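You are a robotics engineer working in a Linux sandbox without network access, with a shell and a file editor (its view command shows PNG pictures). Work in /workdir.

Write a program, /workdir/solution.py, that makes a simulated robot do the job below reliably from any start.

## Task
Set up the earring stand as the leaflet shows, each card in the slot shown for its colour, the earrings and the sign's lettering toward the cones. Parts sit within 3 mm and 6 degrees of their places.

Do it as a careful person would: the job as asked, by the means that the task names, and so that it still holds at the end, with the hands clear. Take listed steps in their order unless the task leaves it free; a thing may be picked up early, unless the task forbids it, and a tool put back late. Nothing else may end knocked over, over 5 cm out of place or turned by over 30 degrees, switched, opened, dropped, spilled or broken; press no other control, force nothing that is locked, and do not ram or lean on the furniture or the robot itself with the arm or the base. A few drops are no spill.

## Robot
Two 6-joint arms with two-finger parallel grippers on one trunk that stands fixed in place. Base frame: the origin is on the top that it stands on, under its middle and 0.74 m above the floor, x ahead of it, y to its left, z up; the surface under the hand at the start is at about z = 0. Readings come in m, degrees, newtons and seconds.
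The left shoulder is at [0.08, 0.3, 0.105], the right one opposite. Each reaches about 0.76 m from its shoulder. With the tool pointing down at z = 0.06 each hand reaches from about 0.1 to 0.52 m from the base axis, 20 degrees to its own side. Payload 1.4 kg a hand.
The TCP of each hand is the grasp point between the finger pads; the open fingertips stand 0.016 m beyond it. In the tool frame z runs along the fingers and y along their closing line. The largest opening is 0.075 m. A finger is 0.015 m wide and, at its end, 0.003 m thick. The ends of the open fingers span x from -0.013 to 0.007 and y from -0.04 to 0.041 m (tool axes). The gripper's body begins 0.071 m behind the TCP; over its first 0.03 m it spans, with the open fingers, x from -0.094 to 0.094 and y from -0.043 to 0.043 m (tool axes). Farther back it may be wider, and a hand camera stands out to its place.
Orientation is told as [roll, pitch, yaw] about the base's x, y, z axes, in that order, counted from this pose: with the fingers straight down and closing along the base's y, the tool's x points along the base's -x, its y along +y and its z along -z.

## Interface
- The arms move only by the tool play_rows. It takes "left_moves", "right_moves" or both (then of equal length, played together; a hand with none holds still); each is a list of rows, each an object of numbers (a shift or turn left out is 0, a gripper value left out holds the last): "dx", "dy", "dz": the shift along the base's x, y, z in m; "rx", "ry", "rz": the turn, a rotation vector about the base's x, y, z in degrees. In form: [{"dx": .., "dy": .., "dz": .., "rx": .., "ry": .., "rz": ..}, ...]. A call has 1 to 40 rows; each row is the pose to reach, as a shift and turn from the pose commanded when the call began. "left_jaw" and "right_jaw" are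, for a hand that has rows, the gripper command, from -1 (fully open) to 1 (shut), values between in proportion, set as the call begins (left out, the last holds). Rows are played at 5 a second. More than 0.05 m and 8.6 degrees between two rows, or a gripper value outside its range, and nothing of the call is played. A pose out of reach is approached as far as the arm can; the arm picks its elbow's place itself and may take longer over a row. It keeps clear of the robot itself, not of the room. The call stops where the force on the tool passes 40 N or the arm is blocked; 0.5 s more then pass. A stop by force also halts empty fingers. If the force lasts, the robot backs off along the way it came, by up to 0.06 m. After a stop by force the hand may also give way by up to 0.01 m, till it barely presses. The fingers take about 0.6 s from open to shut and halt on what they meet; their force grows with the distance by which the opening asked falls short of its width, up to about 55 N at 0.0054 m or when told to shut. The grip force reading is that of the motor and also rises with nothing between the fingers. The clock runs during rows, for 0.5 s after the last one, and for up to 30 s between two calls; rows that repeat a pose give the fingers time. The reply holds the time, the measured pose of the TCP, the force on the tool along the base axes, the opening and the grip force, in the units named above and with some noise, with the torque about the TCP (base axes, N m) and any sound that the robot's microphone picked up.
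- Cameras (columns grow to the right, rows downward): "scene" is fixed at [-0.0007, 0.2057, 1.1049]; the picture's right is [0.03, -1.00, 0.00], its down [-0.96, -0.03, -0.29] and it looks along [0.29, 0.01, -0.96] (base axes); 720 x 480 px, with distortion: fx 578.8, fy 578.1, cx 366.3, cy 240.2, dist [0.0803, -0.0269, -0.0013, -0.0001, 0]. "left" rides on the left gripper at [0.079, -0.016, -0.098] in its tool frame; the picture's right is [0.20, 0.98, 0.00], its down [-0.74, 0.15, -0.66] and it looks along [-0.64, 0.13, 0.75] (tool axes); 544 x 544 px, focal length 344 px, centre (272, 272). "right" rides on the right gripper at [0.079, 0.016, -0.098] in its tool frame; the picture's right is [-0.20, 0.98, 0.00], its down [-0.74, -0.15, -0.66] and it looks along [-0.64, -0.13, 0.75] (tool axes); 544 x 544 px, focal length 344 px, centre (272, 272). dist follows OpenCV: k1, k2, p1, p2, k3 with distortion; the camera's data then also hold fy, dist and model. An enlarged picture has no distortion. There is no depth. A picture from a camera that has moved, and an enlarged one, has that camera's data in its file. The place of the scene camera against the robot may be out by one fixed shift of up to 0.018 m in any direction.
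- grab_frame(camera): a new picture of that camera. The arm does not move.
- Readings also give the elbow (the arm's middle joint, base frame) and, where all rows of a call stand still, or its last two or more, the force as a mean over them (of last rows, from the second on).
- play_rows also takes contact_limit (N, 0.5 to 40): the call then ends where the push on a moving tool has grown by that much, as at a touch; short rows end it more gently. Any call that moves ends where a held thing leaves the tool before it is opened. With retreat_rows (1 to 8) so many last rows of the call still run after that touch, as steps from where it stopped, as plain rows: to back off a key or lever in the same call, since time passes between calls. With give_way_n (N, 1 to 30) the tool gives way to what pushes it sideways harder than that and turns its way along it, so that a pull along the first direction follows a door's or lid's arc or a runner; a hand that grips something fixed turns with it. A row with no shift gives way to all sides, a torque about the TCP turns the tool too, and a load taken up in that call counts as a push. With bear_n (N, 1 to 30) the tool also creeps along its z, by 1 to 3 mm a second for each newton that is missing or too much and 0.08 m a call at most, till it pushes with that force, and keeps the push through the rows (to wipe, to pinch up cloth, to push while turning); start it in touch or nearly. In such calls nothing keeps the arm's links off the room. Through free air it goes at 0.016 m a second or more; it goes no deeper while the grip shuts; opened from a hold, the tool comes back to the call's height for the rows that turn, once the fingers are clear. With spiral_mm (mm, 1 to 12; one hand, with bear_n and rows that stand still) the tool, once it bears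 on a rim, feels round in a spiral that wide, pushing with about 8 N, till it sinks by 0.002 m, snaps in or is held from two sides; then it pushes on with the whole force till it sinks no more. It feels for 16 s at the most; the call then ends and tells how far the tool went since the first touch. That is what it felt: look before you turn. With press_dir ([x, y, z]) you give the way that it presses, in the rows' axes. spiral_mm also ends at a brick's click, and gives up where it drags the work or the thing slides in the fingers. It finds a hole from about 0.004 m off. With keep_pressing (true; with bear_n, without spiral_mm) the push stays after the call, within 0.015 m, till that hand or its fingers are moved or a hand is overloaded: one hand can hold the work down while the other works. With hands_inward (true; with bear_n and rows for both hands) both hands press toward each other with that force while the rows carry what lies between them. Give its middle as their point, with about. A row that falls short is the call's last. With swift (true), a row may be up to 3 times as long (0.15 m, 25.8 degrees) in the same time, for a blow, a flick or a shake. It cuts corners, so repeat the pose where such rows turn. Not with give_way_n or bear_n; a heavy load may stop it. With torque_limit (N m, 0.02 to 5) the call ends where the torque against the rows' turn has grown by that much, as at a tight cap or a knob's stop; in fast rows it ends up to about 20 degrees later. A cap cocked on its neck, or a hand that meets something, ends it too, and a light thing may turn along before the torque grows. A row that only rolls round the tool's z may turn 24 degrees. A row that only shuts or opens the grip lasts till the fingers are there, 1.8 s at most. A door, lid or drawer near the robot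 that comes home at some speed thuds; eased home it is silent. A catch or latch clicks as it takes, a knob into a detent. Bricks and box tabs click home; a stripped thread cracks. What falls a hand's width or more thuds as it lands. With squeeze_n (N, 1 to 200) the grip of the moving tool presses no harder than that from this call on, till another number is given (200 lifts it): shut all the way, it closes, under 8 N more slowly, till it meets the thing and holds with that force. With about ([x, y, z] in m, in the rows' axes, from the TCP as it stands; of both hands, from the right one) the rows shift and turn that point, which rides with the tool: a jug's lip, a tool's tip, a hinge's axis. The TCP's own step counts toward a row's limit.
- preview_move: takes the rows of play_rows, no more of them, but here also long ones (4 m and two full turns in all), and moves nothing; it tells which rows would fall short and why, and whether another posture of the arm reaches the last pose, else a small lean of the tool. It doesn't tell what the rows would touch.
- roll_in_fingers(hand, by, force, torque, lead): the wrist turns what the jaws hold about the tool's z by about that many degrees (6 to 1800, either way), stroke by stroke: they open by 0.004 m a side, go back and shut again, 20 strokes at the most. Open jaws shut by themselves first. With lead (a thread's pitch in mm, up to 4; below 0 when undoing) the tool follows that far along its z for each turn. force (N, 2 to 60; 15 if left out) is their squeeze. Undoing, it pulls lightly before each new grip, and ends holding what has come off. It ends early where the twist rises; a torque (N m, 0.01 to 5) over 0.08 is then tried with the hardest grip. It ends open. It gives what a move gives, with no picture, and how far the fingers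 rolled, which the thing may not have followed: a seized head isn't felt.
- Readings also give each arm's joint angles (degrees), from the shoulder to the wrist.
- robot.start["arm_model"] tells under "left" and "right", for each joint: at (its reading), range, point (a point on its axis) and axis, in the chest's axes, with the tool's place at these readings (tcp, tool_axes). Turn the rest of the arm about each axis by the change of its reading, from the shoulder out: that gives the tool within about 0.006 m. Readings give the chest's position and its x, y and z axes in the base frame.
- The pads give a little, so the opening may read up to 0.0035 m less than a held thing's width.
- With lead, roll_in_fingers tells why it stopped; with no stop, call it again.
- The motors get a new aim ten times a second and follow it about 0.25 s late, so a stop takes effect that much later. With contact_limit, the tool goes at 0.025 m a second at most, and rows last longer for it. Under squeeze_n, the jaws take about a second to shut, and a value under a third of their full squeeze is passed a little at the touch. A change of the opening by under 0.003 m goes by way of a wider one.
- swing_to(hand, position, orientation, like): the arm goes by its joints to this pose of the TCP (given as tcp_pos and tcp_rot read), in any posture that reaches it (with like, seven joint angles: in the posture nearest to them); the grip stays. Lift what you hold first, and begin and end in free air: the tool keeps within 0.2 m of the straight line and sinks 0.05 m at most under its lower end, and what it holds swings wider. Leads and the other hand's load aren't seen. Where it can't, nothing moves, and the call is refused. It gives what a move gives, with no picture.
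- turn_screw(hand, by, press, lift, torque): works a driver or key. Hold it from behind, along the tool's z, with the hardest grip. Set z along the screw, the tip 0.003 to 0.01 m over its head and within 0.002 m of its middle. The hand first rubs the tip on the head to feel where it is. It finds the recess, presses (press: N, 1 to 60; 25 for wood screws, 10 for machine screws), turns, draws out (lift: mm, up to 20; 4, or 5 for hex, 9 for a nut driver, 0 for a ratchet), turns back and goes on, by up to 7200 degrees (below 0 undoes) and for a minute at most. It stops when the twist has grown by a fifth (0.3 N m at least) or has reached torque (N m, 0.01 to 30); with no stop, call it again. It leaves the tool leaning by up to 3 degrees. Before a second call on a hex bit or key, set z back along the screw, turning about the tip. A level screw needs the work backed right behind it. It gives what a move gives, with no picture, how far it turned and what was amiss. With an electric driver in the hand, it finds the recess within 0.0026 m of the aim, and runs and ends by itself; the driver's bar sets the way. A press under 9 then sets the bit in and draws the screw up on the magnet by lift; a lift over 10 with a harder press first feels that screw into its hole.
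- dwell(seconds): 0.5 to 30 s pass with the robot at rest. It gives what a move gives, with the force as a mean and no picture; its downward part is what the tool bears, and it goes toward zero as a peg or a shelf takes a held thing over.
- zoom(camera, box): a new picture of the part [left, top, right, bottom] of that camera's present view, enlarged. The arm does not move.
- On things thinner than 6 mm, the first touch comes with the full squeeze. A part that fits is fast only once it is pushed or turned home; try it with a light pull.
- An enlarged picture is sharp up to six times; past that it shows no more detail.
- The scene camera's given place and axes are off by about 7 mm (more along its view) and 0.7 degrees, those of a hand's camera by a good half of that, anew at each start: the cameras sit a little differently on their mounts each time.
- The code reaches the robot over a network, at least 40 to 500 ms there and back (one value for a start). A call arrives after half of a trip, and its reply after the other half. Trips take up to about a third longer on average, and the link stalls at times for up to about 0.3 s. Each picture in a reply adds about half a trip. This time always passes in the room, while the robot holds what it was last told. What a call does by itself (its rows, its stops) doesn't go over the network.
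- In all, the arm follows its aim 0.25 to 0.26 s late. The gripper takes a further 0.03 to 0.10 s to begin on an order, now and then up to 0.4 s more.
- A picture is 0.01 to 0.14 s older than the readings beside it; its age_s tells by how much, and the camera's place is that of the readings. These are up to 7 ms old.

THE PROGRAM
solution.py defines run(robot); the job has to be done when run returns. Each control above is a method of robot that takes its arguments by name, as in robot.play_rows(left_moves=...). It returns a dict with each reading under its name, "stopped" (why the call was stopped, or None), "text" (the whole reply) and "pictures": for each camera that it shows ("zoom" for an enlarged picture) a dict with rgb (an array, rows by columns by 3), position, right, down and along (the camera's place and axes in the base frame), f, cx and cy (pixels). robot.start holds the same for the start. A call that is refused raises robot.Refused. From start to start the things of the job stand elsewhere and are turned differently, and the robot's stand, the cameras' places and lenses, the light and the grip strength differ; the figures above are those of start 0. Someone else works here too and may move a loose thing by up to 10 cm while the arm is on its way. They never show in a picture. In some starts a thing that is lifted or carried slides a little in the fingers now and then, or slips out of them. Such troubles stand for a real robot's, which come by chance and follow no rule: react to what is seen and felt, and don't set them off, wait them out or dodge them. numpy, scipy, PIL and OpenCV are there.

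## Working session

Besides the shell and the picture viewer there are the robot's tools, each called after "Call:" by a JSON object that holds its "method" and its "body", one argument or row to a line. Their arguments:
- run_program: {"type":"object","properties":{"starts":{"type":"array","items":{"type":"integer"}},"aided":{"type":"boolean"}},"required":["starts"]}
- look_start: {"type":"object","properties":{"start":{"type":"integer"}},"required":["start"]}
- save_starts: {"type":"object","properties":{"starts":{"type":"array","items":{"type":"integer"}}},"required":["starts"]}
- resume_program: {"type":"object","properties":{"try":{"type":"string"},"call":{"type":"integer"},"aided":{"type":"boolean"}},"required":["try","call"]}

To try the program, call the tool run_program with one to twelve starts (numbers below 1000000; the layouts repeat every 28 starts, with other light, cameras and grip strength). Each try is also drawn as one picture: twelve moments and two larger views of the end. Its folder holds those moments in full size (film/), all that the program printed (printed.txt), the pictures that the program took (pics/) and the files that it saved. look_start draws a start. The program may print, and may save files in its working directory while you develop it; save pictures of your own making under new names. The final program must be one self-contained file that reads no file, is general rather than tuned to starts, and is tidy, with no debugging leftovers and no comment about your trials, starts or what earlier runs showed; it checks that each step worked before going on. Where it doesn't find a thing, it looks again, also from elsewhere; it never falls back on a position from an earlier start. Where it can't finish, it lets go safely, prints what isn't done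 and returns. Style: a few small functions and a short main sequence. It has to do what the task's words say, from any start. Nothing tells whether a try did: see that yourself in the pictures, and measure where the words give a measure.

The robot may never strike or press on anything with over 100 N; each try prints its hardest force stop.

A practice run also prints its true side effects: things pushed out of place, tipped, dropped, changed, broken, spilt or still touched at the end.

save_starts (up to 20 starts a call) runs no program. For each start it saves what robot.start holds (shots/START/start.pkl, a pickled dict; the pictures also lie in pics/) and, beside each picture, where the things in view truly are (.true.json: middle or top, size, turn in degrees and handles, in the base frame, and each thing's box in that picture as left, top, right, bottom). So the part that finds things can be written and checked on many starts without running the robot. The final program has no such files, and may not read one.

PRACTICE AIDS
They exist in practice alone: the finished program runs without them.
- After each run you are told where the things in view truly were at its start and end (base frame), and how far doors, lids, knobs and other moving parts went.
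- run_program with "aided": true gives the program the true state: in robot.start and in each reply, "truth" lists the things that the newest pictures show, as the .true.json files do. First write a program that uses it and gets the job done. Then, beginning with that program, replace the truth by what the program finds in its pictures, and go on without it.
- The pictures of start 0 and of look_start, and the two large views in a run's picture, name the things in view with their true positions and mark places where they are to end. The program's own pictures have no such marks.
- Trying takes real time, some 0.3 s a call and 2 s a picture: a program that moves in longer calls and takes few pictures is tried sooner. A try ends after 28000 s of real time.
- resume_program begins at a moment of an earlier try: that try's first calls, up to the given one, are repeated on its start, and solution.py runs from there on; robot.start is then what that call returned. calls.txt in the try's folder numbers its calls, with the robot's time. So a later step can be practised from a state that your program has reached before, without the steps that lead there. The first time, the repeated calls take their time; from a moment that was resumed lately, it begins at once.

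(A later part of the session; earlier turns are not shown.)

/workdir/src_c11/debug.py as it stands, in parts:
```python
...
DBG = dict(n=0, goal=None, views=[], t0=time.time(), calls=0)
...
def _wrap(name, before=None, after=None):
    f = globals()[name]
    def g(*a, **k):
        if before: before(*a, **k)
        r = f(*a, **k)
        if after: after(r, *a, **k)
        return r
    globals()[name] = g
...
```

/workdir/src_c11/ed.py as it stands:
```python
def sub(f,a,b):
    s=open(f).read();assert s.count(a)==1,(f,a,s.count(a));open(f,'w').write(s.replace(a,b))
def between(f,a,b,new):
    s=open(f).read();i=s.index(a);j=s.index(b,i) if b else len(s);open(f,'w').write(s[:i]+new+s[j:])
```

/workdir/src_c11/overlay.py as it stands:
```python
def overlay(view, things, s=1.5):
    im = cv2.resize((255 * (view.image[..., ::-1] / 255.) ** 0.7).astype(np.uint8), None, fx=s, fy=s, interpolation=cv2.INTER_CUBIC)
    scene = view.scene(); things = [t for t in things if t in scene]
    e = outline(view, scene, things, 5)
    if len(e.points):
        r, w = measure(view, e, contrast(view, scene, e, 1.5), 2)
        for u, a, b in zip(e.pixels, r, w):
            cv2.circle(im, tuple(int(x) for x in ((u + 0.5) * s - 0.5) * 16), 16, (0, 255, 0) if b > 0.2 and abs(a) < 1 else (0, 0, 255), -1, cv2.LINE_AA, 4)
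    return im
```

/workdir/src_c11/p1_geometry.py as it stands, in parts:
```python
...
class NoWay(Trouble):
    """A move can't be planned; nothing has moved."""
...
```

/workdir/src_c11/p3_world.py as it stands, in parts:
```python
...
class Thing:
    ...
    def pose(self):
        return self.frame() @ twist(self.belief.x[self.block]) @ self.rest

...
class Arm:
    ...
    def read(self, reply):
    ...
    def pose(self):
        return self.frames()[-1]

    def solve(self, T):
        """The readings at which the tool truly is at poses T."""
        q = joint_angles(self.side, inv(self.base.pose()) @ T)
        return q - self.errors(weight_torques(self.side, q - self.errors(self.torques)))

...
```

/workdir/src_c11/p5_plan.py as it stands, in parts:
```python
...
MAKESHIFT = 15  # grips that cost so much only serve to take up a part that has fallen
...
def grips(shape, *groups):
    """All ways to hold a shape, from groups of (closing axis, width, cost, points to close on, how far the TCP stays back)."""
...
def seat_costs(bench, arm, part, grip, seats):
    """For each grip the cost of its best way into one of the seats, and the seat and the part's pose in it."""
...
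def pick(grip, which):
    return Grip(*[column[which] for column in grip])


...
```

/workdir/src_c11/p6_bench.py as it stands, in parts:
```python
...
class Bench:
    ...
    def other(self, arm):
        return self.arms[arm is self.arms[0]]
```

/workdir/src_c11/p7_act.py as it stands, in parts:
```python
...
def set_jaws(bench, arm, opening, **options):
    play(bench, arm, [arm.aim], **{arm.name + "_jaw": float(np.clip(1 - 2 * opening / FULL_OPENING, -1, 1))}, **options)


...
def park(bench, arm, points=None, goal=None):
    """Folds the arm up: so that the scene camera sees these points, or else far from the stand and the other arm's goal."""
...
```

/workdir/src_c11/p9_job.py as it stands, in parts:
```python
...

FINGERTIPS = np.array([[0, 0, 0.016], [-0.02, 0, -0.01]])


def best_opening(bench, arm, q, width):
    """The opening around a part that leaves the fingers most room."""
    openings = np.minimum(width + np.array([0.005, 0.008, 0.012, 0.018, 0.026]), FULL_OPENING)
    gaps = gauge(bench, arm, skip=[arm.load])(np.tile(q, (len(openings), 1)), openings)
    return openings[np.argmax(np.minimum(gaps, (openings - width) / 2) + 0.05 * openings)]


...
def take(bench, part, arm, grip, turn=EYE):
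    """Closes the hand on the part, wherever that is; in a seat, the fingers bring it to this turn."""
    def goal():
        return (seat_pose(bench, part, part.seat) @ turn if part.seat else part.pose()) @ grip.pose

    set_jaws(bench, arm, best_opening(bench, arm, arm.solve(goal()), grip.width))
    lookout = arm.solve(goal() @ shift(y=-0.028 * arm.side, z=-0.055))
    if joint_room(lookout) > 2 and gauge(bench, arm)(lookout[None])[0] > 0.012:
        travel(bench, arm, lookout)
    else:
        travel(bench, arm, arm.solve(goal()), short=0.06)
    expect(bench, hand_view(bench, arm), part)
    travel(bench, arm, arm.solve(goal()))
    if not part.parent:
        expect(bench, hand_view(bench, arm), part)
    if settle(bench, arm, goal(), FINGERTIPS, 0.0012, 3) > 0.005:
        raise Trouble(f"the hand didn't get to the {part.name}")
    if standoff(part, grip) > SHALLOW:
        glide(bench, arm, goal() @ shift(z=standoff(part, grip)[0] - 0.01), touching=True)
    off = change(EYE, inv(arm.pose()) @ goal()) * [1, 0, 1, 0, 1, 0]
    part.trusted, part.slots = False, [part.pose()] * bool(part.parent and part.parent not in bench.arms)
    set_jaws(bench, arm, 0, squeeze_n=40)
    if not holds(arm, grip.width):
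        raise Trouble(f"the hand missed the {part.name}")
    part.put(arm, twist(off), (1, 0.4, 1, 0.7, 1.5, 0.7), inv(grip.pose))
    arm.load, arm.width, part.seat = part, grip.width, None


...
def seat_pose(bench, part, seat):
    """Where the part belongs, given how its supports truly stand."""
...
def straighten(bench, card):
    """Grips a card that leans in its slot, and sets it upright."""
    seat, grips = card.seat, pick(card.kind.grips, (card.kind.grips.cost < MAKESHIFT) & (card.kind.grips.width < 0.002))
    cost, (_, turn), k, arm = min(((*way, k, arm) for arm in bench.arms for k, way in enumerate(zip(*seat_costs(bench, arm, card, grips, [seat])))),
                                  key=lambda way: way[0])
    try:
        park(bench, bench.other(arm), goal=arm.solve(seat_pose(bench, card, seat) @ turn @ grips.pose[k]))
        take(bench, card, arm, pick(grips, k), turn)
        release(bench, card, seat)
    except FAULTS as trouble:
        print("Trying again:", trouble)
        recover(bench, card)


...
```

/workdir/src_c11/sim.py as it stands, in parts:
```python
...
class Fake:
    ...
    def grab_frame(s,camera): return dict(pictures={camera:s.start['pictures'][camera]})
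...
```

```bash
cd /workdir/src; cat drops.py; cat debug.py; cat build.sh; grep -h "TRUTH" ../runs/02[13]*/log.txt | cut -c1-200 | head -8
```

```text
# ================= DROP TESTS
import random
DROP = dict(plan={}, rnd=None, name=None)
ODDS = dict(side=0.12, rail=0.08, card=0.3, sign=0.35, cone=0.15)
_follow = follow
def follow(b, arm, path, gaps):
    part = arm.load
    if part and part.parent is arm and len(path) > 12:
        if not DROP['rnd']: DROP['rnd'] = random.Random(int(b.plinth.pose()[0, 3] * 1e6))
        if part not in DROP['plan']:
            DROP['plan'][part] = 1
            if DROP['rnd'].random() < ODDS[part.name.split()[-1]]:
                n = DROP['rnd'].randint(3, len(path) - 1)
                _follow(b, arm, path[:n], gaps[:n])
                log('DROP', part.name, 'at', part.middle() * 1e3, n, len(path)); DROP['name'] = part.name
                set_jaws(b, arm, min(0.075, arm.opening + 0.02)); set_jaws(b, arm, 0)
                lose_load(arm); raise Trouble('test drop')
    return _follow(b, arm, path, gaps)
def carry_out(b, step):
    step = list(step)
    for _ in range(len(step) + 22):
        opts = open_options(b, step)
        if not opts: return
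        c = choose(b, opts); bad = False
        try: mount(b, *c)
        except FAULTS as t: print('Trying again:', repr(t)); bad = isinstance(t, NotFound)
        c[0].tries = getattr(c[0], 'tries', 0) + 1
        if not c[0].seat and (bad or c[0].tries > 8):
            print('SKIPPED', c[0].name); step = [s for s in step if s[0] is not c[0]]
            for a in b.arms:
                if a.load: put_aside(b, a)
            if c[0].name in ('side', 'rail'): raise Trouble('structure')
def review(b, _r=review):
    parts = b.parts; b.parts = [p for p in parts if p.seat]; log('REVIEW'); _r(b); b.parts = parts; return True

# ================= DEBUG
import pickle, time, traceback
np.set_printoptions(precision=1, suppress=True, linewidth=200)
DBG = dict(n=0, goal=None, views=[], t0=time.time(), calls=0)
LOG = open('log.txt', 'w')
def log(*a): __import__('builtins').print('[%d|%.0f|%.0f]' % (DBG['calls'], time.time() - DBG['t0'], time.process_time()), *a, flush=True, file=LOG)
def _wrap(name, before=None, after=None):
    f = globals()[name]
    def g(*a, **k):
        if before: before(*a, **k)
        r = f(*a, **k)
        if after: after(r, *a, **k)
        return r
    globals()[name] = g
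def _rel(b):
    if not DBG['goal']: return ''
    part, seat, turn = DBG['goal']
    if not part.found(): return ''
    S = seat_pose(b, part, seat); X = inv(S) @ part.pose() @ inv(turn)
    return 'rel %s' % (change(EYE, X) / UNITS)
def _obs(m, b, view, *wanted):
    DBG['n'] += 1; DBG['calls'] += 1
    cv2.imwrite('ov%03d.jpg' % DBG['n'], overlay(view, [t for t in b.placed() if t is not b.table]), [1, 88])
    DBG['views'].append(dict(n=DBG['n'], png=cv2.imencode('.jpg', view.image.astype(np.uint8), [1, 96])[1], f=view.f, c=view.centre, T=view.camera.pose(), cam=view.camera.name,
        things=[(t.name, t.pose(), t.parent.name if t.parent else None) for t in view.things if t.found()], spheres=[a.spheres() for a in b.arms]))
    log('  ov%d' % DBG['n'], view.camera.name, ' '.join('%s%s%.0f' % ('*' * (t in wanted), t.name[:4], x * 100) for t, x in m.items()), _rel(b))
_wrap('observe', after=_obs)
_drive = drive
def drive(b, arm, postures, touching=False):
    try: _drive(b, arm, postures, touching)
    finally:
        r = DBG['reply']; T = joint_frames(arm.side, postures[-1])[-1]
        log('    ', arm.name[0], len(postures), traceback.extract_stack()[-2].name, 'err', change(T, arm.reading)[:3] / MM, 'F', r[arm.name + '_wrist_force'], 'op %.1f' % (arm.opening * 1e3), _rel(b), r['stopped'] or '', *[l for l in r['text'].split('\n') if not any(l.startswith(k) for k in ('time', 'left_', 'right_', 'chest', 'left joints', 'right joints'))], *[a.q for a in b.arms if 'out of reach' in r['text']])
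def _sj(r, b, arm, o, **k): log('     jaws', arm.name[0], '%.1f -> %.1f' % (o * 1e3, arm.opening * 1e3), DBG['reply'][arm.name + '_gripper_force'])
_wrap('set_jaws', after=_sj)
_read = Arm.read
def _rd(self, reply): DBG['reply'] = reply; DBG['calls'] += self.side > 0 and self.q is not None; _read(self, reply)
Arm.read = _rd
def _ins(b, part, seat, turn): DBG['goal'] = part, seat, turn; log('INSERT', part.name)
_wrap('insert', before=_ins)
def _tk(b, part, arm, grip, *a): DBG['goal'] = None; log('fric', arm.friction * 10, 'bias', arm.bias * 10); log('TAKE', part.name, arm.name, 'at', grip.pose[:3, 3] * 1e3, 'z', grip.pose[:3, 2], 'x', grip.pose[:3, 0])
_wrap('take', before=_tk)

def _vt(t):
    T = t.pose(); return '%s yaw %.0f up %.2f' % (t.middle() * 1e3, np.degrees(np.arctan2(T[1, 0], T[0, 0])), T[2, 2])
_spot = spot
def spot(view, things, guesses=()):
    r = _spot(view, things, guesses); log('   spotted', *[t.name + ' ' + _vt(t) for t in r]); return r
_wrap('best_fit', after=lambda r, v, t, g: log('     fit', t.name, '%.2f' % r.score))
_wrap('assign', after=lambda r, c: log('   assign', r))
_wrap('inspect', after=lambda r, b, t, *a: log('   inspected', t.name, r, _vt(t)))
_wrap('sort_cards', after=lambda r, b: log('CARDS', [c for c in sorted(b.cards, key=lambda c: (b.cards[c].pivot[1, 3], b.cards[c].pivot[0, 3]))]))
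_wrap('plan_route', after=lambda r, b, p, s: log('ROUTE', p.name, r[0] and [x.arm.name for x in r[0]], '%.1f' % r[2]))
def _rec(b, p): DBG['goal'] = None; log('RECOVER', p.name, [(f.name, f.lineno) for f in traceback.extract_tb(__import__('sys').exc_info()[2])][-6:])
_wrap('recover', before=_rec)
_print = print
def print(*a, **k):
    _print(*a, **k)
    if 'file' not in k: log('PRINT', *a)
def _sv(r, b):
    for t in [b.plinth] + b.rails + b.cones: log('FOUND', t.name, _vt(t))
    log('SURVEYED')
    if globals().get('ONLY_SURVEY'): raise Trouble('survey only')
_wrap('survey', after=_sv)
_run = run
def run(robot):
    try: _run(robot)
    except Exception: log(traceback.format_exc()); _print(traceback.format_exc()[-600:])
    pickle.dump(DBG['views'], open('views.pkl', 'wb'))
_wrap('mark_score', after=lambda r, *a: log('     mark %.2f' % r))
_wrap('relocate', before=lambda b, t: (DBG.update(watch=t.name), log('RELOCATE', t.name)))
_wrap('review', before=lambda b: log('REVIEW'))
class _Spy:
    def __init__(s, r): s.r = r
    def __getattr__(s, k):
        f = getattr(s.r, k)
        if k not in ('grab_frame', 'zoom'): return f
        def g(**a):
            r = f(**a); T = r.get('truth') or []; T = T['things'] if isinstance(T, dict) else T
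            for t in T:
                if DBG.get('watch') and all(w in t['name'] for w in DBG['watch'].split()):
                    line = ' '.join(str(t.get(k)) for k in ('name', 'centre', 'yaw', 'tilt', 'foot_top_z'))
                    if line not in DBG.setdefault('told', set()) and t['centre'][2] < .2: DBG['told'].add(line); log('      TRUTH', line)
            return r
        return g
_run2 = run
def run(robot): _run2(_Spy(robot))
_wrap('calibrate', before=lambda b: log('CALIBRATE'))
_wrap('loosen', before=lambda b: log('PRINT LOOSEN'))
_wrap('drag', before=lambda b, p: log('PRINT DRAG', p.name, _vt(p)), after=lambda r, b, p: log('PRINT DRAGGED to', p.last * 1e3))
def _ln(b): return ' '.join('%s %.1f' % (n[:3], np.degrees(c.pose()[2, 1])) for n, c in b.cards.items() if c.seat)
_wrap('leaning_cards', after=lambda r, b, s: s[0][0].name.endswith('card') and log('LEAN', _ln(b)))
_wrap('review', after=lambda r, b: log('LEAN review', _ln(b)))
_wrap('straighten', before=lambda b, c: log('PRINT STRAIGHTEN', c.name))
_wrap('prop_up', before=lambda b, c, s: DBG.update(goal=(c, s, EYE)), after=lambda r, b, c, s: log('PROP', c.name, _rel(b)))
#!/bin/bash
# usage: build.sh [extra files...]  (no args = final)
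cd /workdir/src; cat p[1-9]_*.py "$@" > /workdir/solution.py; python -c "import ast;ast.parse(open('/workdir/solution.py').read())" && wc -l /workdir/solution.py
[183|1075|144]       TRUTH yellow display card [0.467, -0.278, 0.014] -127.0 90 [0.009, 0.018]
[203|1182|161]       TRUTH blue display card [0.321, 0.101, 0.025] -138.0 101 [0.015, 0.036]
[278|1614|219]       TRUTH blue display card [0.314, 0.103, 0.025] -148.0 101 [0.015, 0.036]
[465|2652|355]       TRUTH ring cone [0.285, -0.298, 0.036] -60.0 0 [0.009, 0.063]
[465|2652|355]       TRUTH ring cone [0.458, -0.034, 0.027] -171.0 0 [0.0, 0.054]
[479|2848|389]       TRUTH ring cone [0.457, -0.034, 0.045] -171.0 0 [0.017, 0.072]
[482|2871|392]       TRUTH ring cone [0.216, 0.0, 0.09] 79.0 0 [0.063, 0.117]
[485|2884|394]       TRUTH ring cone [0.219, 0.0, 0.068] 79.0 0 [0.041, 0.095]
```

```bash
cd /workdir/src; cat ed.py; python - <<'E'
exec(open('ed.py').read())
s=open('p9_job.py').read()
old="""                                  key=lambda way: way[0])
    try:
        park(bench, bench.other(arm), goal=arm.solve(seat_pose(bench, card, seat) @ turn @ grips.pose[k]))"""
new="""                                  key=lambda way: way[0])
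    if cost == np.inf:
        raise NoWay(f"the {card.name} can't be reached")
    try:
        park(bench, bench.other(arm), goal=arm.solve(seat_pose(bench, card, seat) @ turn @ grips.pose[k]))"""
assert old in s; s=s.replace(old,new)
open('p9_job.py','w').write(s)
E
grep -n "def pose_costs" -A32 p5_plan.py; grep -n "Kind\b\|Kind(" p*.py | head -20; grep -n "^\[\(44[0-9]\|45[0-9]\|46[0-4]\|43[4-9]\)|" ../runs/025_start187/log.txt | cut -c1-220
```

```text
def sub(f,a,b):
    s=open(f).read();assert s.count(a)==1,(f,a,s.count(a));open(f,'w').write(s.replace(a,b))
def between(f,a,b,new):
    s=open(f).read();i=s.index(a);j=s.index(b,i) if b else len(s);open(f,'w').write(s[:i]+new+s[j:])
183:def pose_costs(bench, arm, part, grip, poses, rise):
184-    """How awkward it is to hold the part at these poses by these grips and to raise it from there."""
185-    tools = poses @ grip.pose
186-    q = arm.solve(np.array([tools, shift(z=rise) @ tools, tools @ shift(z=-0.04)]))
187-    room = np.minimum(joint_room(q), np.nan_to_num(q[..., 2]) - 22)
188-    costs = np.where(room[:2].min(0) > 2, np.clip(12 - room[:2].min(0), 0, None) / 4 + (room[2] < 2), np.inf)
189-    clearance = gauge(bench, arm, skip=(part, bench.other(arm)))
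190-    for which, weight in ((0, 1), (1, 0.5), (2, 0.5)):
191-        k = np.flatnonzero(np.isfinite(costs) & (room[which] > 0))
192-        if len(k):
193-            gaps = clearance(q[which, k], grip.width[k] + 0.008)
194-            if not which:
195-                shut = clearance(q[0, k], grip.width[k])
196-                gaps = np.minimum(gaps, shut - 0.0015 * (shut < gaps - 0.0005))
197-            costs[k] += weight * np.clip(0.014 - gaps, 0, None) / 0.006
198-            costs[k[gaps < 0.0015]] += 3 if which == 2 else np.inf
199-    return costs
200-
201-
202-def sight_costs(arm, part, grip):
203-    """How badly the hand's own camera sees the part's mating points with these grips."""
204-    points = apply(inv(grip.pose @ arm.camera.pivot), part.kind.mates)
205-    slopes = points[..., :2] / np.maximum(points[..., 2:], 1e-3)
206-    return 1.5 * ((abs(slopes) > 0.72).any(-1) | (slopes[..., 1] > 0.25)).mean(-1)
207-
208-
209-def seat_costs(bench, arm, part, grip, seats):
210-    """For each grip the cost of its best way into one of the seats, and the seat and the part's pose in it."""
211-    best, choice = np.full(len(grip.pose), np.inf), [(seats[0], EYE)] * len(grip.pose)
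212-    for seat in seats:
213-        for turn, extra in part.kind.turns:
214-            k = np.flatnonzero(best > extra)
215-            costs = extra + pose_costs(bench, arm, part, pick(grip, k), bench.plinth.pose() @ seat.pose @ turn, part.kind.rise)
p6_bench.py:7:class Kind:
p6_bench.py:39:    return Kind(SIDE, holds, [(0, -47.5, -15), (0, 42.5, -15)], 15, [(EYE, 0)], (0.4, 0.7, 0.3, 0.3, 1, 0.4),
p6_bench.py:48:    return Kind(RAIL, holds, box(SIDE_X, [0], [0]), 15, [(EYE, 0), (rot("z", 180), 0)], (0.8, 0.6, 0.5, 1, 0.2, 0.3),
p6_bench.py:59:    return Kind(CARDS["red"], holds, box((-24, 24), [0], [0]), 12, [(EYE, 0), (rot("x", 4), 2.5), (rot("x", -4), 2.5)],
p6_bench.py:68:    return Kind(SIGN, holds, box(SIDE_X, [0], [0]), 20, [(EYE, 0)], (0.8, 0.5, 0.5, 2, 0.2, 0.3), lying((2, rot("x", -90))), marks)
p6_bench.py:74:    return Kind(CONE, holds, [(0, 0, 0)], 14, [(rot("z", angle), 0) for angle in range(0, 360, 20)],
522:[434|776|73]   ov125 left plin95 part74 side80 side86 rail78 rail55 sign98 *yell92 *blue98 *oran94 *blac97 rel [-0.5  0.  -0.3  1.9 -0.1  0.3]
523:[434|776|73] LEAN yel 2.0 blu 5.7 ora 6.0 bla 4.7
524:[434|776|73] PRINT STRAIGHTEN blue card
525:[434|776|73] fric [0.8 2.3 2.5 4.5 1.6 2. ] bias [-1.5  2.3 -6.3  3.6  1.3  3.7]
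526:[434|776|73] TAKE blue card left at [16.  0. 62.] z [ 0.3  0.  -1. ] x [ 1.  -0.   0.3]
527:[435|776|73]      jaws l 9.5 -> 9.3 0.0
528:[436|778|73]      l 14 follow err [-1.  -0.6  0.8] F [0.8, -0.8, -0.1] op 9.3  
529:[437|778|73]   ov126 left plin93 part98 side89 side99 rail94 rail93 cone86 oran100 blac94 
530:[438|780|73]      l 10 follow err [ 6.7 -9.1 18.1] F [0.3, 0.1, 9.4] op 9.2  
531:[439|781|73]      l 4 glide err [  3.4 -10.6  18.2] F [-0.4, 0.8, 9.4] op 9.3  
532:[440|783|73]      l 4 glide err [  4.9 -10.3  18. ] F [-1.8, 0.2, 8.7] op 9.3  
533:[441|784|73]      l 4 glide err [  1.8 -11.4  17.8] F [-1.0, -0.3, 7.7] op 9.3  
534:[441|784|73] PRINT Trying again: the hand didn't get to the blue card
535:[441|784|73] RECOVER blue card [('straighten', 2228), ('g', 2350), ('take', 1902)]
536:[442|784|73]      jaws l 35.3 -> 35.1 0.1
537:[443|786|73]      l 5 follow err [ 1.8  1.1 -3.2] F [-1.1, -0.3, -0.7] op 35.1  
538:[444|786|73]      jaws r 53.7 -> 54.0 0.1
539:[445|789|74]      l 24 follow err [-0.2 -1.   4.5] F [0.0, -0.1, -1.6] op 35.1  
540:[446|790|74]   ov127 scene *plin98 card65 part91 side91 side94 rail90 rail79 cone36 sign98 yell33 blue100 oran64 blac37 red 36 gree46 pink10 
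541:[447|792|74]      l 17 follow err [-0.4  1.8 -0.8] F [0.1, -0.3, 0.1] op 35.1  
542:[448|793|74]   ov128 left plin78 part86 side99 side93 rail92 rail39 sign92 yell74 *blue98 oran97 blac100 
543:[448|793|74] PRINT STRAIGHTEN orange card
544:[449|795|75]      l 17 follow err [ 0.5  3.8 -1.3] F [0.8, -1.6, -2.8] op 35.1  
545:[449|795|75] fric [0.5 2.6 2.2 1.8 0.8 1.6] bias [ 1.5 -3.1  6.7 -7.7 -1.1 -5.2]
546:[449|795|75] TAKE orange card right at [ 0.  0. 62.] z [-0.9  0.  -0.5] x [ 0.5 -0.  -0.9]
547:[450|795|75]      jaws r 27.5 -> 29.6 0.0
548:[451|798|75]      r 25 follow err [-2.2 -0.9  0.6] F [-1.4, -2.2, -2.1] op 27.9  
549:[452|798|75]   ov129 right part100 side100 side90 rail48 rail90 *oran100 blac100 
550:[453|800|75]      r 10 follow err [-2.3  0.9  2.5] F [-0.4, -1.6, -0.9] op 27.9  
551:[454|800|75]      r 1 glide err [-1.3 -0.9 -3.8] F [0.2, 1.0, 0.7] op 27.9  
552:[455|800|75]      r 1 glide err [-2.3 -0.6 -1.5] F [-1.0, -1.2, 0.0] op 27.9  
553:[456|801|75]      r 1 glide err [ 0.1  1.1 -0.6] F [0.6, 1.0, 0.9] op 27.9  
554:[457|802|75]      jaws r 0.0 -> 0.7 51.2
555:[458|802|75]      r 1 glide err [ 1.2 -1.   0.8] F [1.4, 3.0, 0.4] op 0.7 rel [ 1.3  0.6  1.6  0.1 -0.  -0.1] 
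556:[459|803|75]      r 1 glide err [ 1.4 -1.  -1. ] F [1.5, 3.1, 1.7] op 0.7 rel [ 1.3  0.4 -0.1  0.1  0.1 -0.1] 
557:[460|804|75]      r 1 glide err [ 0.3 -0.1 -1.4] F [-0.4, -1.3, -0.3] op 0.7 rel [ 1.3  0.1 -0.3  0.  -0.1 -0.2] 
558:[461|805|75]      r 1 glide err [ 1.4 -1.   1.9] F [1.0, 0.5, 0.1] op 0.7 rel [ 1.1 -0.6  2.8  0.2  0.2 -0.3] 
559:[461|805|75] PROP orange card rel [ 1.1 -0.6  2.8  0.2  0.2 -0.3]
560:[462|805|75]      jaws r 27.5 -> 27.7 0.0
561:[463|806|75]      r 4 follow err [ 1.1 -1.   3.7] F [0.8, 1.5, 1.4] op 27.7 rel [ 0.4 -0.1 -0.2  0.  -0.   0.1] 
562:[464|806|75]   ov130 right part100 side100 rail50 yell0 blue99 blac100 *oran100 rel [ 0.3 -0.2 -0.1  0.5  0.   0.1]
563:[464|806|75] PRINT STRAIGHTEN black card
```

```bash
cd /workdir/src; cat p6_bench.py
```

```text
# ---------------------------------------------------------------- the bench

Marks = namedtuple("Marks", "facing on off flips")


class Kind:
    """What all parts of a sort have in common: their grips, how they go into a seat, and how they may lie after a fall."""

    def __init__(self, shape, holds, mates, depth, turns, play, falls, marks=None, rub=(1.5, 4, 1.5, 6), tip=0, stands=False):
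        self.filling, self.grips, self.falls, self.marks = shape.filling(0.014), grips(shape, *holds), falls, marks
        self.mates, self.depth, self.rise = np.array(mates) * MM, depth * MM, (depth + 5) * MM
        self.turns, self.play, self.rub, self.tip, self.stands = turns, np.array(play), rub, tip, stands


def flips(height, *turns):
    return [shift(z=height * MM) @ turn @ shift(z=-height * MM) for turn in (EYE, *turns)]


def lying(*ways):
    """How a part may lie after a fall, from pairs of a height and a turn: level, or askew on other things."""
    return [Guess(shift(z=height * MM) @ turn, spread) for height, turn in ways for spread in ((4, 4, 1, 2, 2, 5), ASKEW)]


FIXTURES = Shape((None, [lathe([(60, 0), (60, 60), (32, 110)]), np.vstack([lathe([(24, 100)]), lathe([(35, 700)], -240)])]
                  + [box((15, 105), span(y, 204), (0, 14)) for y in (-300, 300)]))
FLAT = Guess(EYE, (8, 8, 0.05, 0.02, 0.02, 3))
RAIL_RESTS = [Guess(EYE, (5, 5, 3, 1.5, 1.5, 2))]
CONE_RESTS = [Guess(EYE, (4, 4, 2, 0.3, 0.3, 0)), Guess(shift(z=0.016) @ rot("x", 104), (4, 4, 2, 3, 3, 8))]
ALONG_X, ALONG_Y, ALONG_Z = rot("z", 90), EYE, rot("x", 90)
HALF_TURNS, LENGTHWISE = [rot(axis, 180) for axis in "xyz"], range(-100, 101, 20)


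def side_kind():
    points = [(0, 48, h) for h in (152, 130, 108)] + [(0, 52, 85), (0, 52, 55), (0, 52, 25), (0, 30, 78), (0, 10, 70),
                                                      (0, -6, 78), (0, -6, 52), (0, -38, 24), (0, -54, 26), (0, 0, -6)]
    holds = [(ALONG_X, 6, 0, points, 0), *[(ALONG_Z, 40, 30, [(0, -56, 20)], back) for back in (7, 15.5, 18.5)],
             *[(ALONG_Y, 25.7, cost, box([0], [48.2], (102, 125, 150)), back) for back, cost in ((7, 15), (15.5, 25), (18.5, 32))]]
    return Kind(SIDE, holds, [(0, -47.5, -15), (0, 42.5, -15)], 15, [(EYE, 0)], (0.4, 0.7, 0.3, 0.3, 1, 0.4),
                lying((3, rot("y", 90)), (3, rot("y", -90))), rub=(4, 6, 8), tip=5)


def rail_kind():
    holds = [(ALONG_Y, 22, 0, box(LENGTHWISE, [0], (21, 5)), 0), (ALONG_Z, 26, 2, box(LENGTHWISE, (-8, 8), [13]), 0),
             *[(rot("x", skew), 27, 15, box(LENGTHWISE, [-skew / 7], [25]), 3) for skew in (-20, 20)]]
    slots = np.add.outer(CARD_X, (-15, 0, 15)).ravel()
    marks = Marks((0, 0, 1), box(slots, [0], [26]), box(slots, (-7, 7), [26]), flips(13, *rot("x", [90, 180, 270])))
    return Kind(RAIL, holds, box(SIDE_X, [0], [0]), 15, [(EYE, 0), (rot("z", 180), 0)], (0.8, 0.6, 0.5, 1, 0.2, 0.3),
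                lying((0, EYE), (11, rot("x", 90)), (26, rot("x", 180))), marks, stands=True)


def card_kind():
    holds = [(ALONG_Y, 1.5, 0, np.vstack([box((-16, 0, 16), [0], (62, 2)), box((-22, 22), [0], (57, 9))]), 0),
             (ALONG_Y, 1.5, 16, np.vstack([box((-22, 22), [0], (4, 18, 32, 46, 60)), box((-12, 0, 12), [0], (62, 2))]), 8),
             *[(ALONG_X, 48, 4, box([0], [0], (20, 40, 56)), back) for back in (0, 11)], (ALONG_Z, 64, 5, [(0, 0, 32)], 11),
             *[(ALONG_X, 48, cost, box([0], [0], (8, 24, 40, 56)), back) for back, cost in ((14, 22), (17.5, 25), (20.5, 32))],
             *[(ALONG_Z, 64, cost, box((-15, 0, 15), [0], [32]), back) for back, cost in ((8, 17), (14, 24), (17.5, 27), (20.5, 34))]]
    marks = Marks((0, -1, 0), box((-12.2, -7.8, 7.8, 12.2), [-4.5], (24, 25.5, 27)), box((-20, 0, 20), [-1], range(20, 45, 4)), flips(32, *HALF_TURNS))
    return Kind(CARDS["red"], holds, box((-24, 24), [0], [0]), 12, [(EYE, 0), (rot("x", 4), 2.5), (rot("x", -4), 2.5)],
                (1, 0.7, 0.5, 4, 0.4, 1), lying((0.8, rot("x", -90)), (8, rot("x", 90))), marks)


def sign_kind():
    holds = [(ALONG_Y, 4, 0, box(range(-120, 121, 20), [0], (40, 8)), 0),
             (ALONG_Y, 4, 16, np.vstack([box((-133, 133), [0], (14, 28, 42)), box(range(-100, 101, 50), [0], (2, 46))]), 6),
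             *[(ALONG_Z, 48, cost, box(LENGTHWISE, [0], [24]), back) for back, cost in ((0, 4), (11, 4), (16.3, 25), (19.5, 32))]]
    marks = Marks((0, -1, 0), *[box(range(-80, 81, 4), [-2], heights) for heights in ((35, 37), (11, 13))], flips(24, *HALF_TURNS))
    return Kind(SIGN, holds, box(SIDE_X, [0], [0]), 20, [(EYE, 0)], (0.8, 0.5, 0.5, 2, 0.2, 0.3), lying((2, rot("x", -90))), marks)


def cone_kind():
    holds = [(rot("z", angle), width, cost, [(0, 0, h)], back) for angle in range(0, 180, 10)
             for h, back, width, cost in ((11, 6, 28, 0), (11, 10, 28, 0.5), (9, 12.5, 28, 2), (17, 12.5, 28, 2), (28, 12, 23, 4))]
    return Kind(CONE, holds, [(0, 0, 0)], 14, [(rot("z", angle), 0) for angle in range(0, 360, 20)],
                (1, 1, 0.3, 0.5, 0.5, 0), CONE_RESTS, stands=True)


class Bench:
    """The robot and the things before it."""

    def __init__(self, robot):
        self.robot, self.belief, self.things = robot, Belief(), []
        self.arms = [Arm(self.belief, name, robot.start) for name in ("left", "right")]
        for arm in self.arms:
            q = random_postures(120000)
            tools = joint_frames(arm.side, q)[-1]
            near = (abs(tools[:, :3, 3] - [0.3, 0, 0.27]) < [0.15, 0.16, 0.15]).all(1)
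            arm.offers = q[near], tools[near]
        self.overview = robot.start["pictures"]["scene"]
        self.camera = Thing(self.belief, "scene").put(None, camera_pose(self.overview), (9, 9, 13, 0.7, 0.7, 0.7))
        self.fence = Thing(self.belief, "fence").put(None, EYE, np.zeros(6))
        self.table = self.add("table", TABLE).put(None, EYE, np.zeros(6))
        self.add("fixtures", FIXTURES).put(None, EYE, np.zeros(6))
        self.plinth = self.add("plinth", PLINTH, [FLAT])
        self.card_board, self.part_board, self.leaflet = [
            self.add(name, shape, [FLAT], headings=(-130, -50))
            for name, shape in (("card board", CARD_BOARD), ("part board", PART_BOARD), ("leaflet", LEAFLET))]
        self.sides = [self.add("side", SIDE, [], kind) for kind in [side_kind()] * 2]
        self.rails = [self.add("rail", RAIL, RAIL_RESTS, kind) for kind in [rail_kind()] * 2]
        self.cones = [self.add("cone", CONE, CONE_RESTS, kind) for kind in [cone_kind()] * 2]
        self.sign, kind = self.add("sign", SIGN, [], sign_kind()), card_kind()
        self.cards = {colour: self.add(colour + " card", shape, [], kind) for colour, shape in CARDS.items()}
        self.parts = [thing for thing in self.things if thing.kind]
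        self.stock_racks()

    def add(self, name, shape, rests=(), kind=None, headings=(-360, 360)):
        thing = Thing(self.belief, name, shape)
        thing.rests, thing.kind, thing.headings = rests, kind, headings
        thing.seat, thing.slots, thing.failures, thing.trusted, thing.fallen = None, [], [], False, False
        self.things.append(thing)
        return thing

    def stock_racks(self):
        """Expects the parts in the slots of the boards' racks."""
        for side, x in zip(self.sides, (-0.075, 0.069)):
            side.put(self.part_board, shift(x, 0.109, 0.027) @ rot("z", 90), (0.5, 2.5, 0.4, 0.3, 1.5, 0.5))
        self.sign.put(self.part_board, shift(0, 0.039, 0.009), (1.5, 0.7, 0.3, 2, 0.2, 0.5))
        for card, place in zip(self.cards.values(), box(CARD_X, (-5, 75), [12]) * MM):
            card.put(self.card_board, shift(*place), (1, 1, 0.3, 4, 0.3, 1))

    def placed(self):
        return [thing for thing in self.things if thing.found()]

    def other(self, arm):
        return self.arms[arm is self.arms[0]]
```

```bash
cd /workdir/src; python - <<'E'
exec(open('ed.py').read())
sub('p9_job.py',"set_jaws(bench, arm, best_opening(bench, arm, arm.solve(goal()), grip.width))","set_jaws(bench, arm, best_opening(bench, arm, arm.solve(goal()), grip.width + SWAY * bool(part.seat)))")
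sub('p9_job.py',"FINGERTIPS = np.array([[0, 0, 0.016], [-0.02, 0, -0.01]])\n","FINGERTIPS = np.array([[0, 0, 0.016], [-0.02, 0, -0.01]])\nSWAY = 0.011\n")
between('p9_job.py',"    seat, grips = card.seat, pick(","    if cost == np.inf:\n        raise NoWay(f\"the {card.name} can't","""    seat, grips = card.seat, pick(card.kind.grips, (card.kind.grips.cost < MAKESHIFT) & (card.kind.grips.width < 0.002))
    wide = grips._replace(width=grips.width + SWAY)
    ways = [(*way, k, arm) for arm in bench.arms for k, way in enumerate(zip(*seat_costs(bench, arm, card, wide, [seat])))]
    cost, (_, turn), k, arm = min(ways, key=lambda way: way[0])
""")
sub('debug.py',"""            for t in T:
                if DBG.get('watch')""","""            for t in T:
                if t['centre'][2] > .04: DBG.setdefault('true', {})[t['name'] + ('' if 'card' in t['name'] else str(np.round(np.array(t['centre']) * 20)))] = t
                if DBG.get('watch')""")
sub('debug.py',"def _ln(b): return ' '.join('%s %.1f' % (n[:3], np.degrees(c.pose()[2, 1])) for n, c in b.cards.items() if c.seat)",
"""def _ln(b): return ' '.join('%s %.1f' % (n[:3], np.degrees(c.pose()[2, 1])) + ''.join('(%s)' % t['tilt'] for k, t in DBG.get('true', {}).items() if k.startswith(n)) for n, c in b.cards.items() if c.seat)
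def _end(r, b):
    DBG['true'] = {}; T = b.robot.grab_frame(camera='scene').get('truth') or []; T = T['things'] if isinstance(T, dict) else T
    __import__('json').dump(T, open('end.json', 'w'))
_wrap('clear_hands', after=_end)""")
E
grep -n "def standoff" -A12 p5_plan.py; ./build.sh overlay.py debug.py; export OMP_NUM_THREADS=1; timeout 500 python t4.py 187 2>&1 | tail -5
```

```text
172:def standoff(part, grip):
173-    """How far the TCP stays from the part's body; shallow grips hold by the very fingertips, which are first set on the ground."""
174-    ends, points = part.shape.edges[:, :2].reshape(-1, 3), grip.pose[..., :3, 3].reshape(-1, 3)
175-    return np.maximum(ends.min(0) - points, points - ends.max(0)).max(1)
176-
177-
178-def lift(part):
179-    """How far a part is first raised straight up: out of its slot, or just off the ground."""
180-    return part.kind.rise if part.parent or part.kind.stands else 0.006
181-
182-
183-def pose_costs(bench, arm, part, grip, poses, rise):
184-    """How awkward it is to hold the part at these poses by these grips and to raise it from there."""
2443 /workdir/solution.py
    t0=time.time();R=Fake(s);OUT=[]
                     ~~~~^^^
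  File "<string>", line 5, in __init__
  File "<string>", line 7, in __init__
FileNotFoundError: [Errno 2] No such file or directory: '/workdir/shots/187/start.pkl'
```

```bash
cd /workdir/src; export OMP_NUM_THREADS=1; timeout 500 python t4.py 19 2>&1 | tail -5; ./build.sh overlay.py debug.py
```

```text
The stand is set up.
19 26 2213 239 sid:inf sid:l1 sid:l1 rai:l3 rai:l2 yel:rl17 blu:r3 ora:l6 bla:r7 bla:r7 red:l5 whi:l3 gre:r5 pin:r1 sig:lr9 con:r4 con:l3
2443 /workdir/solution.py
```

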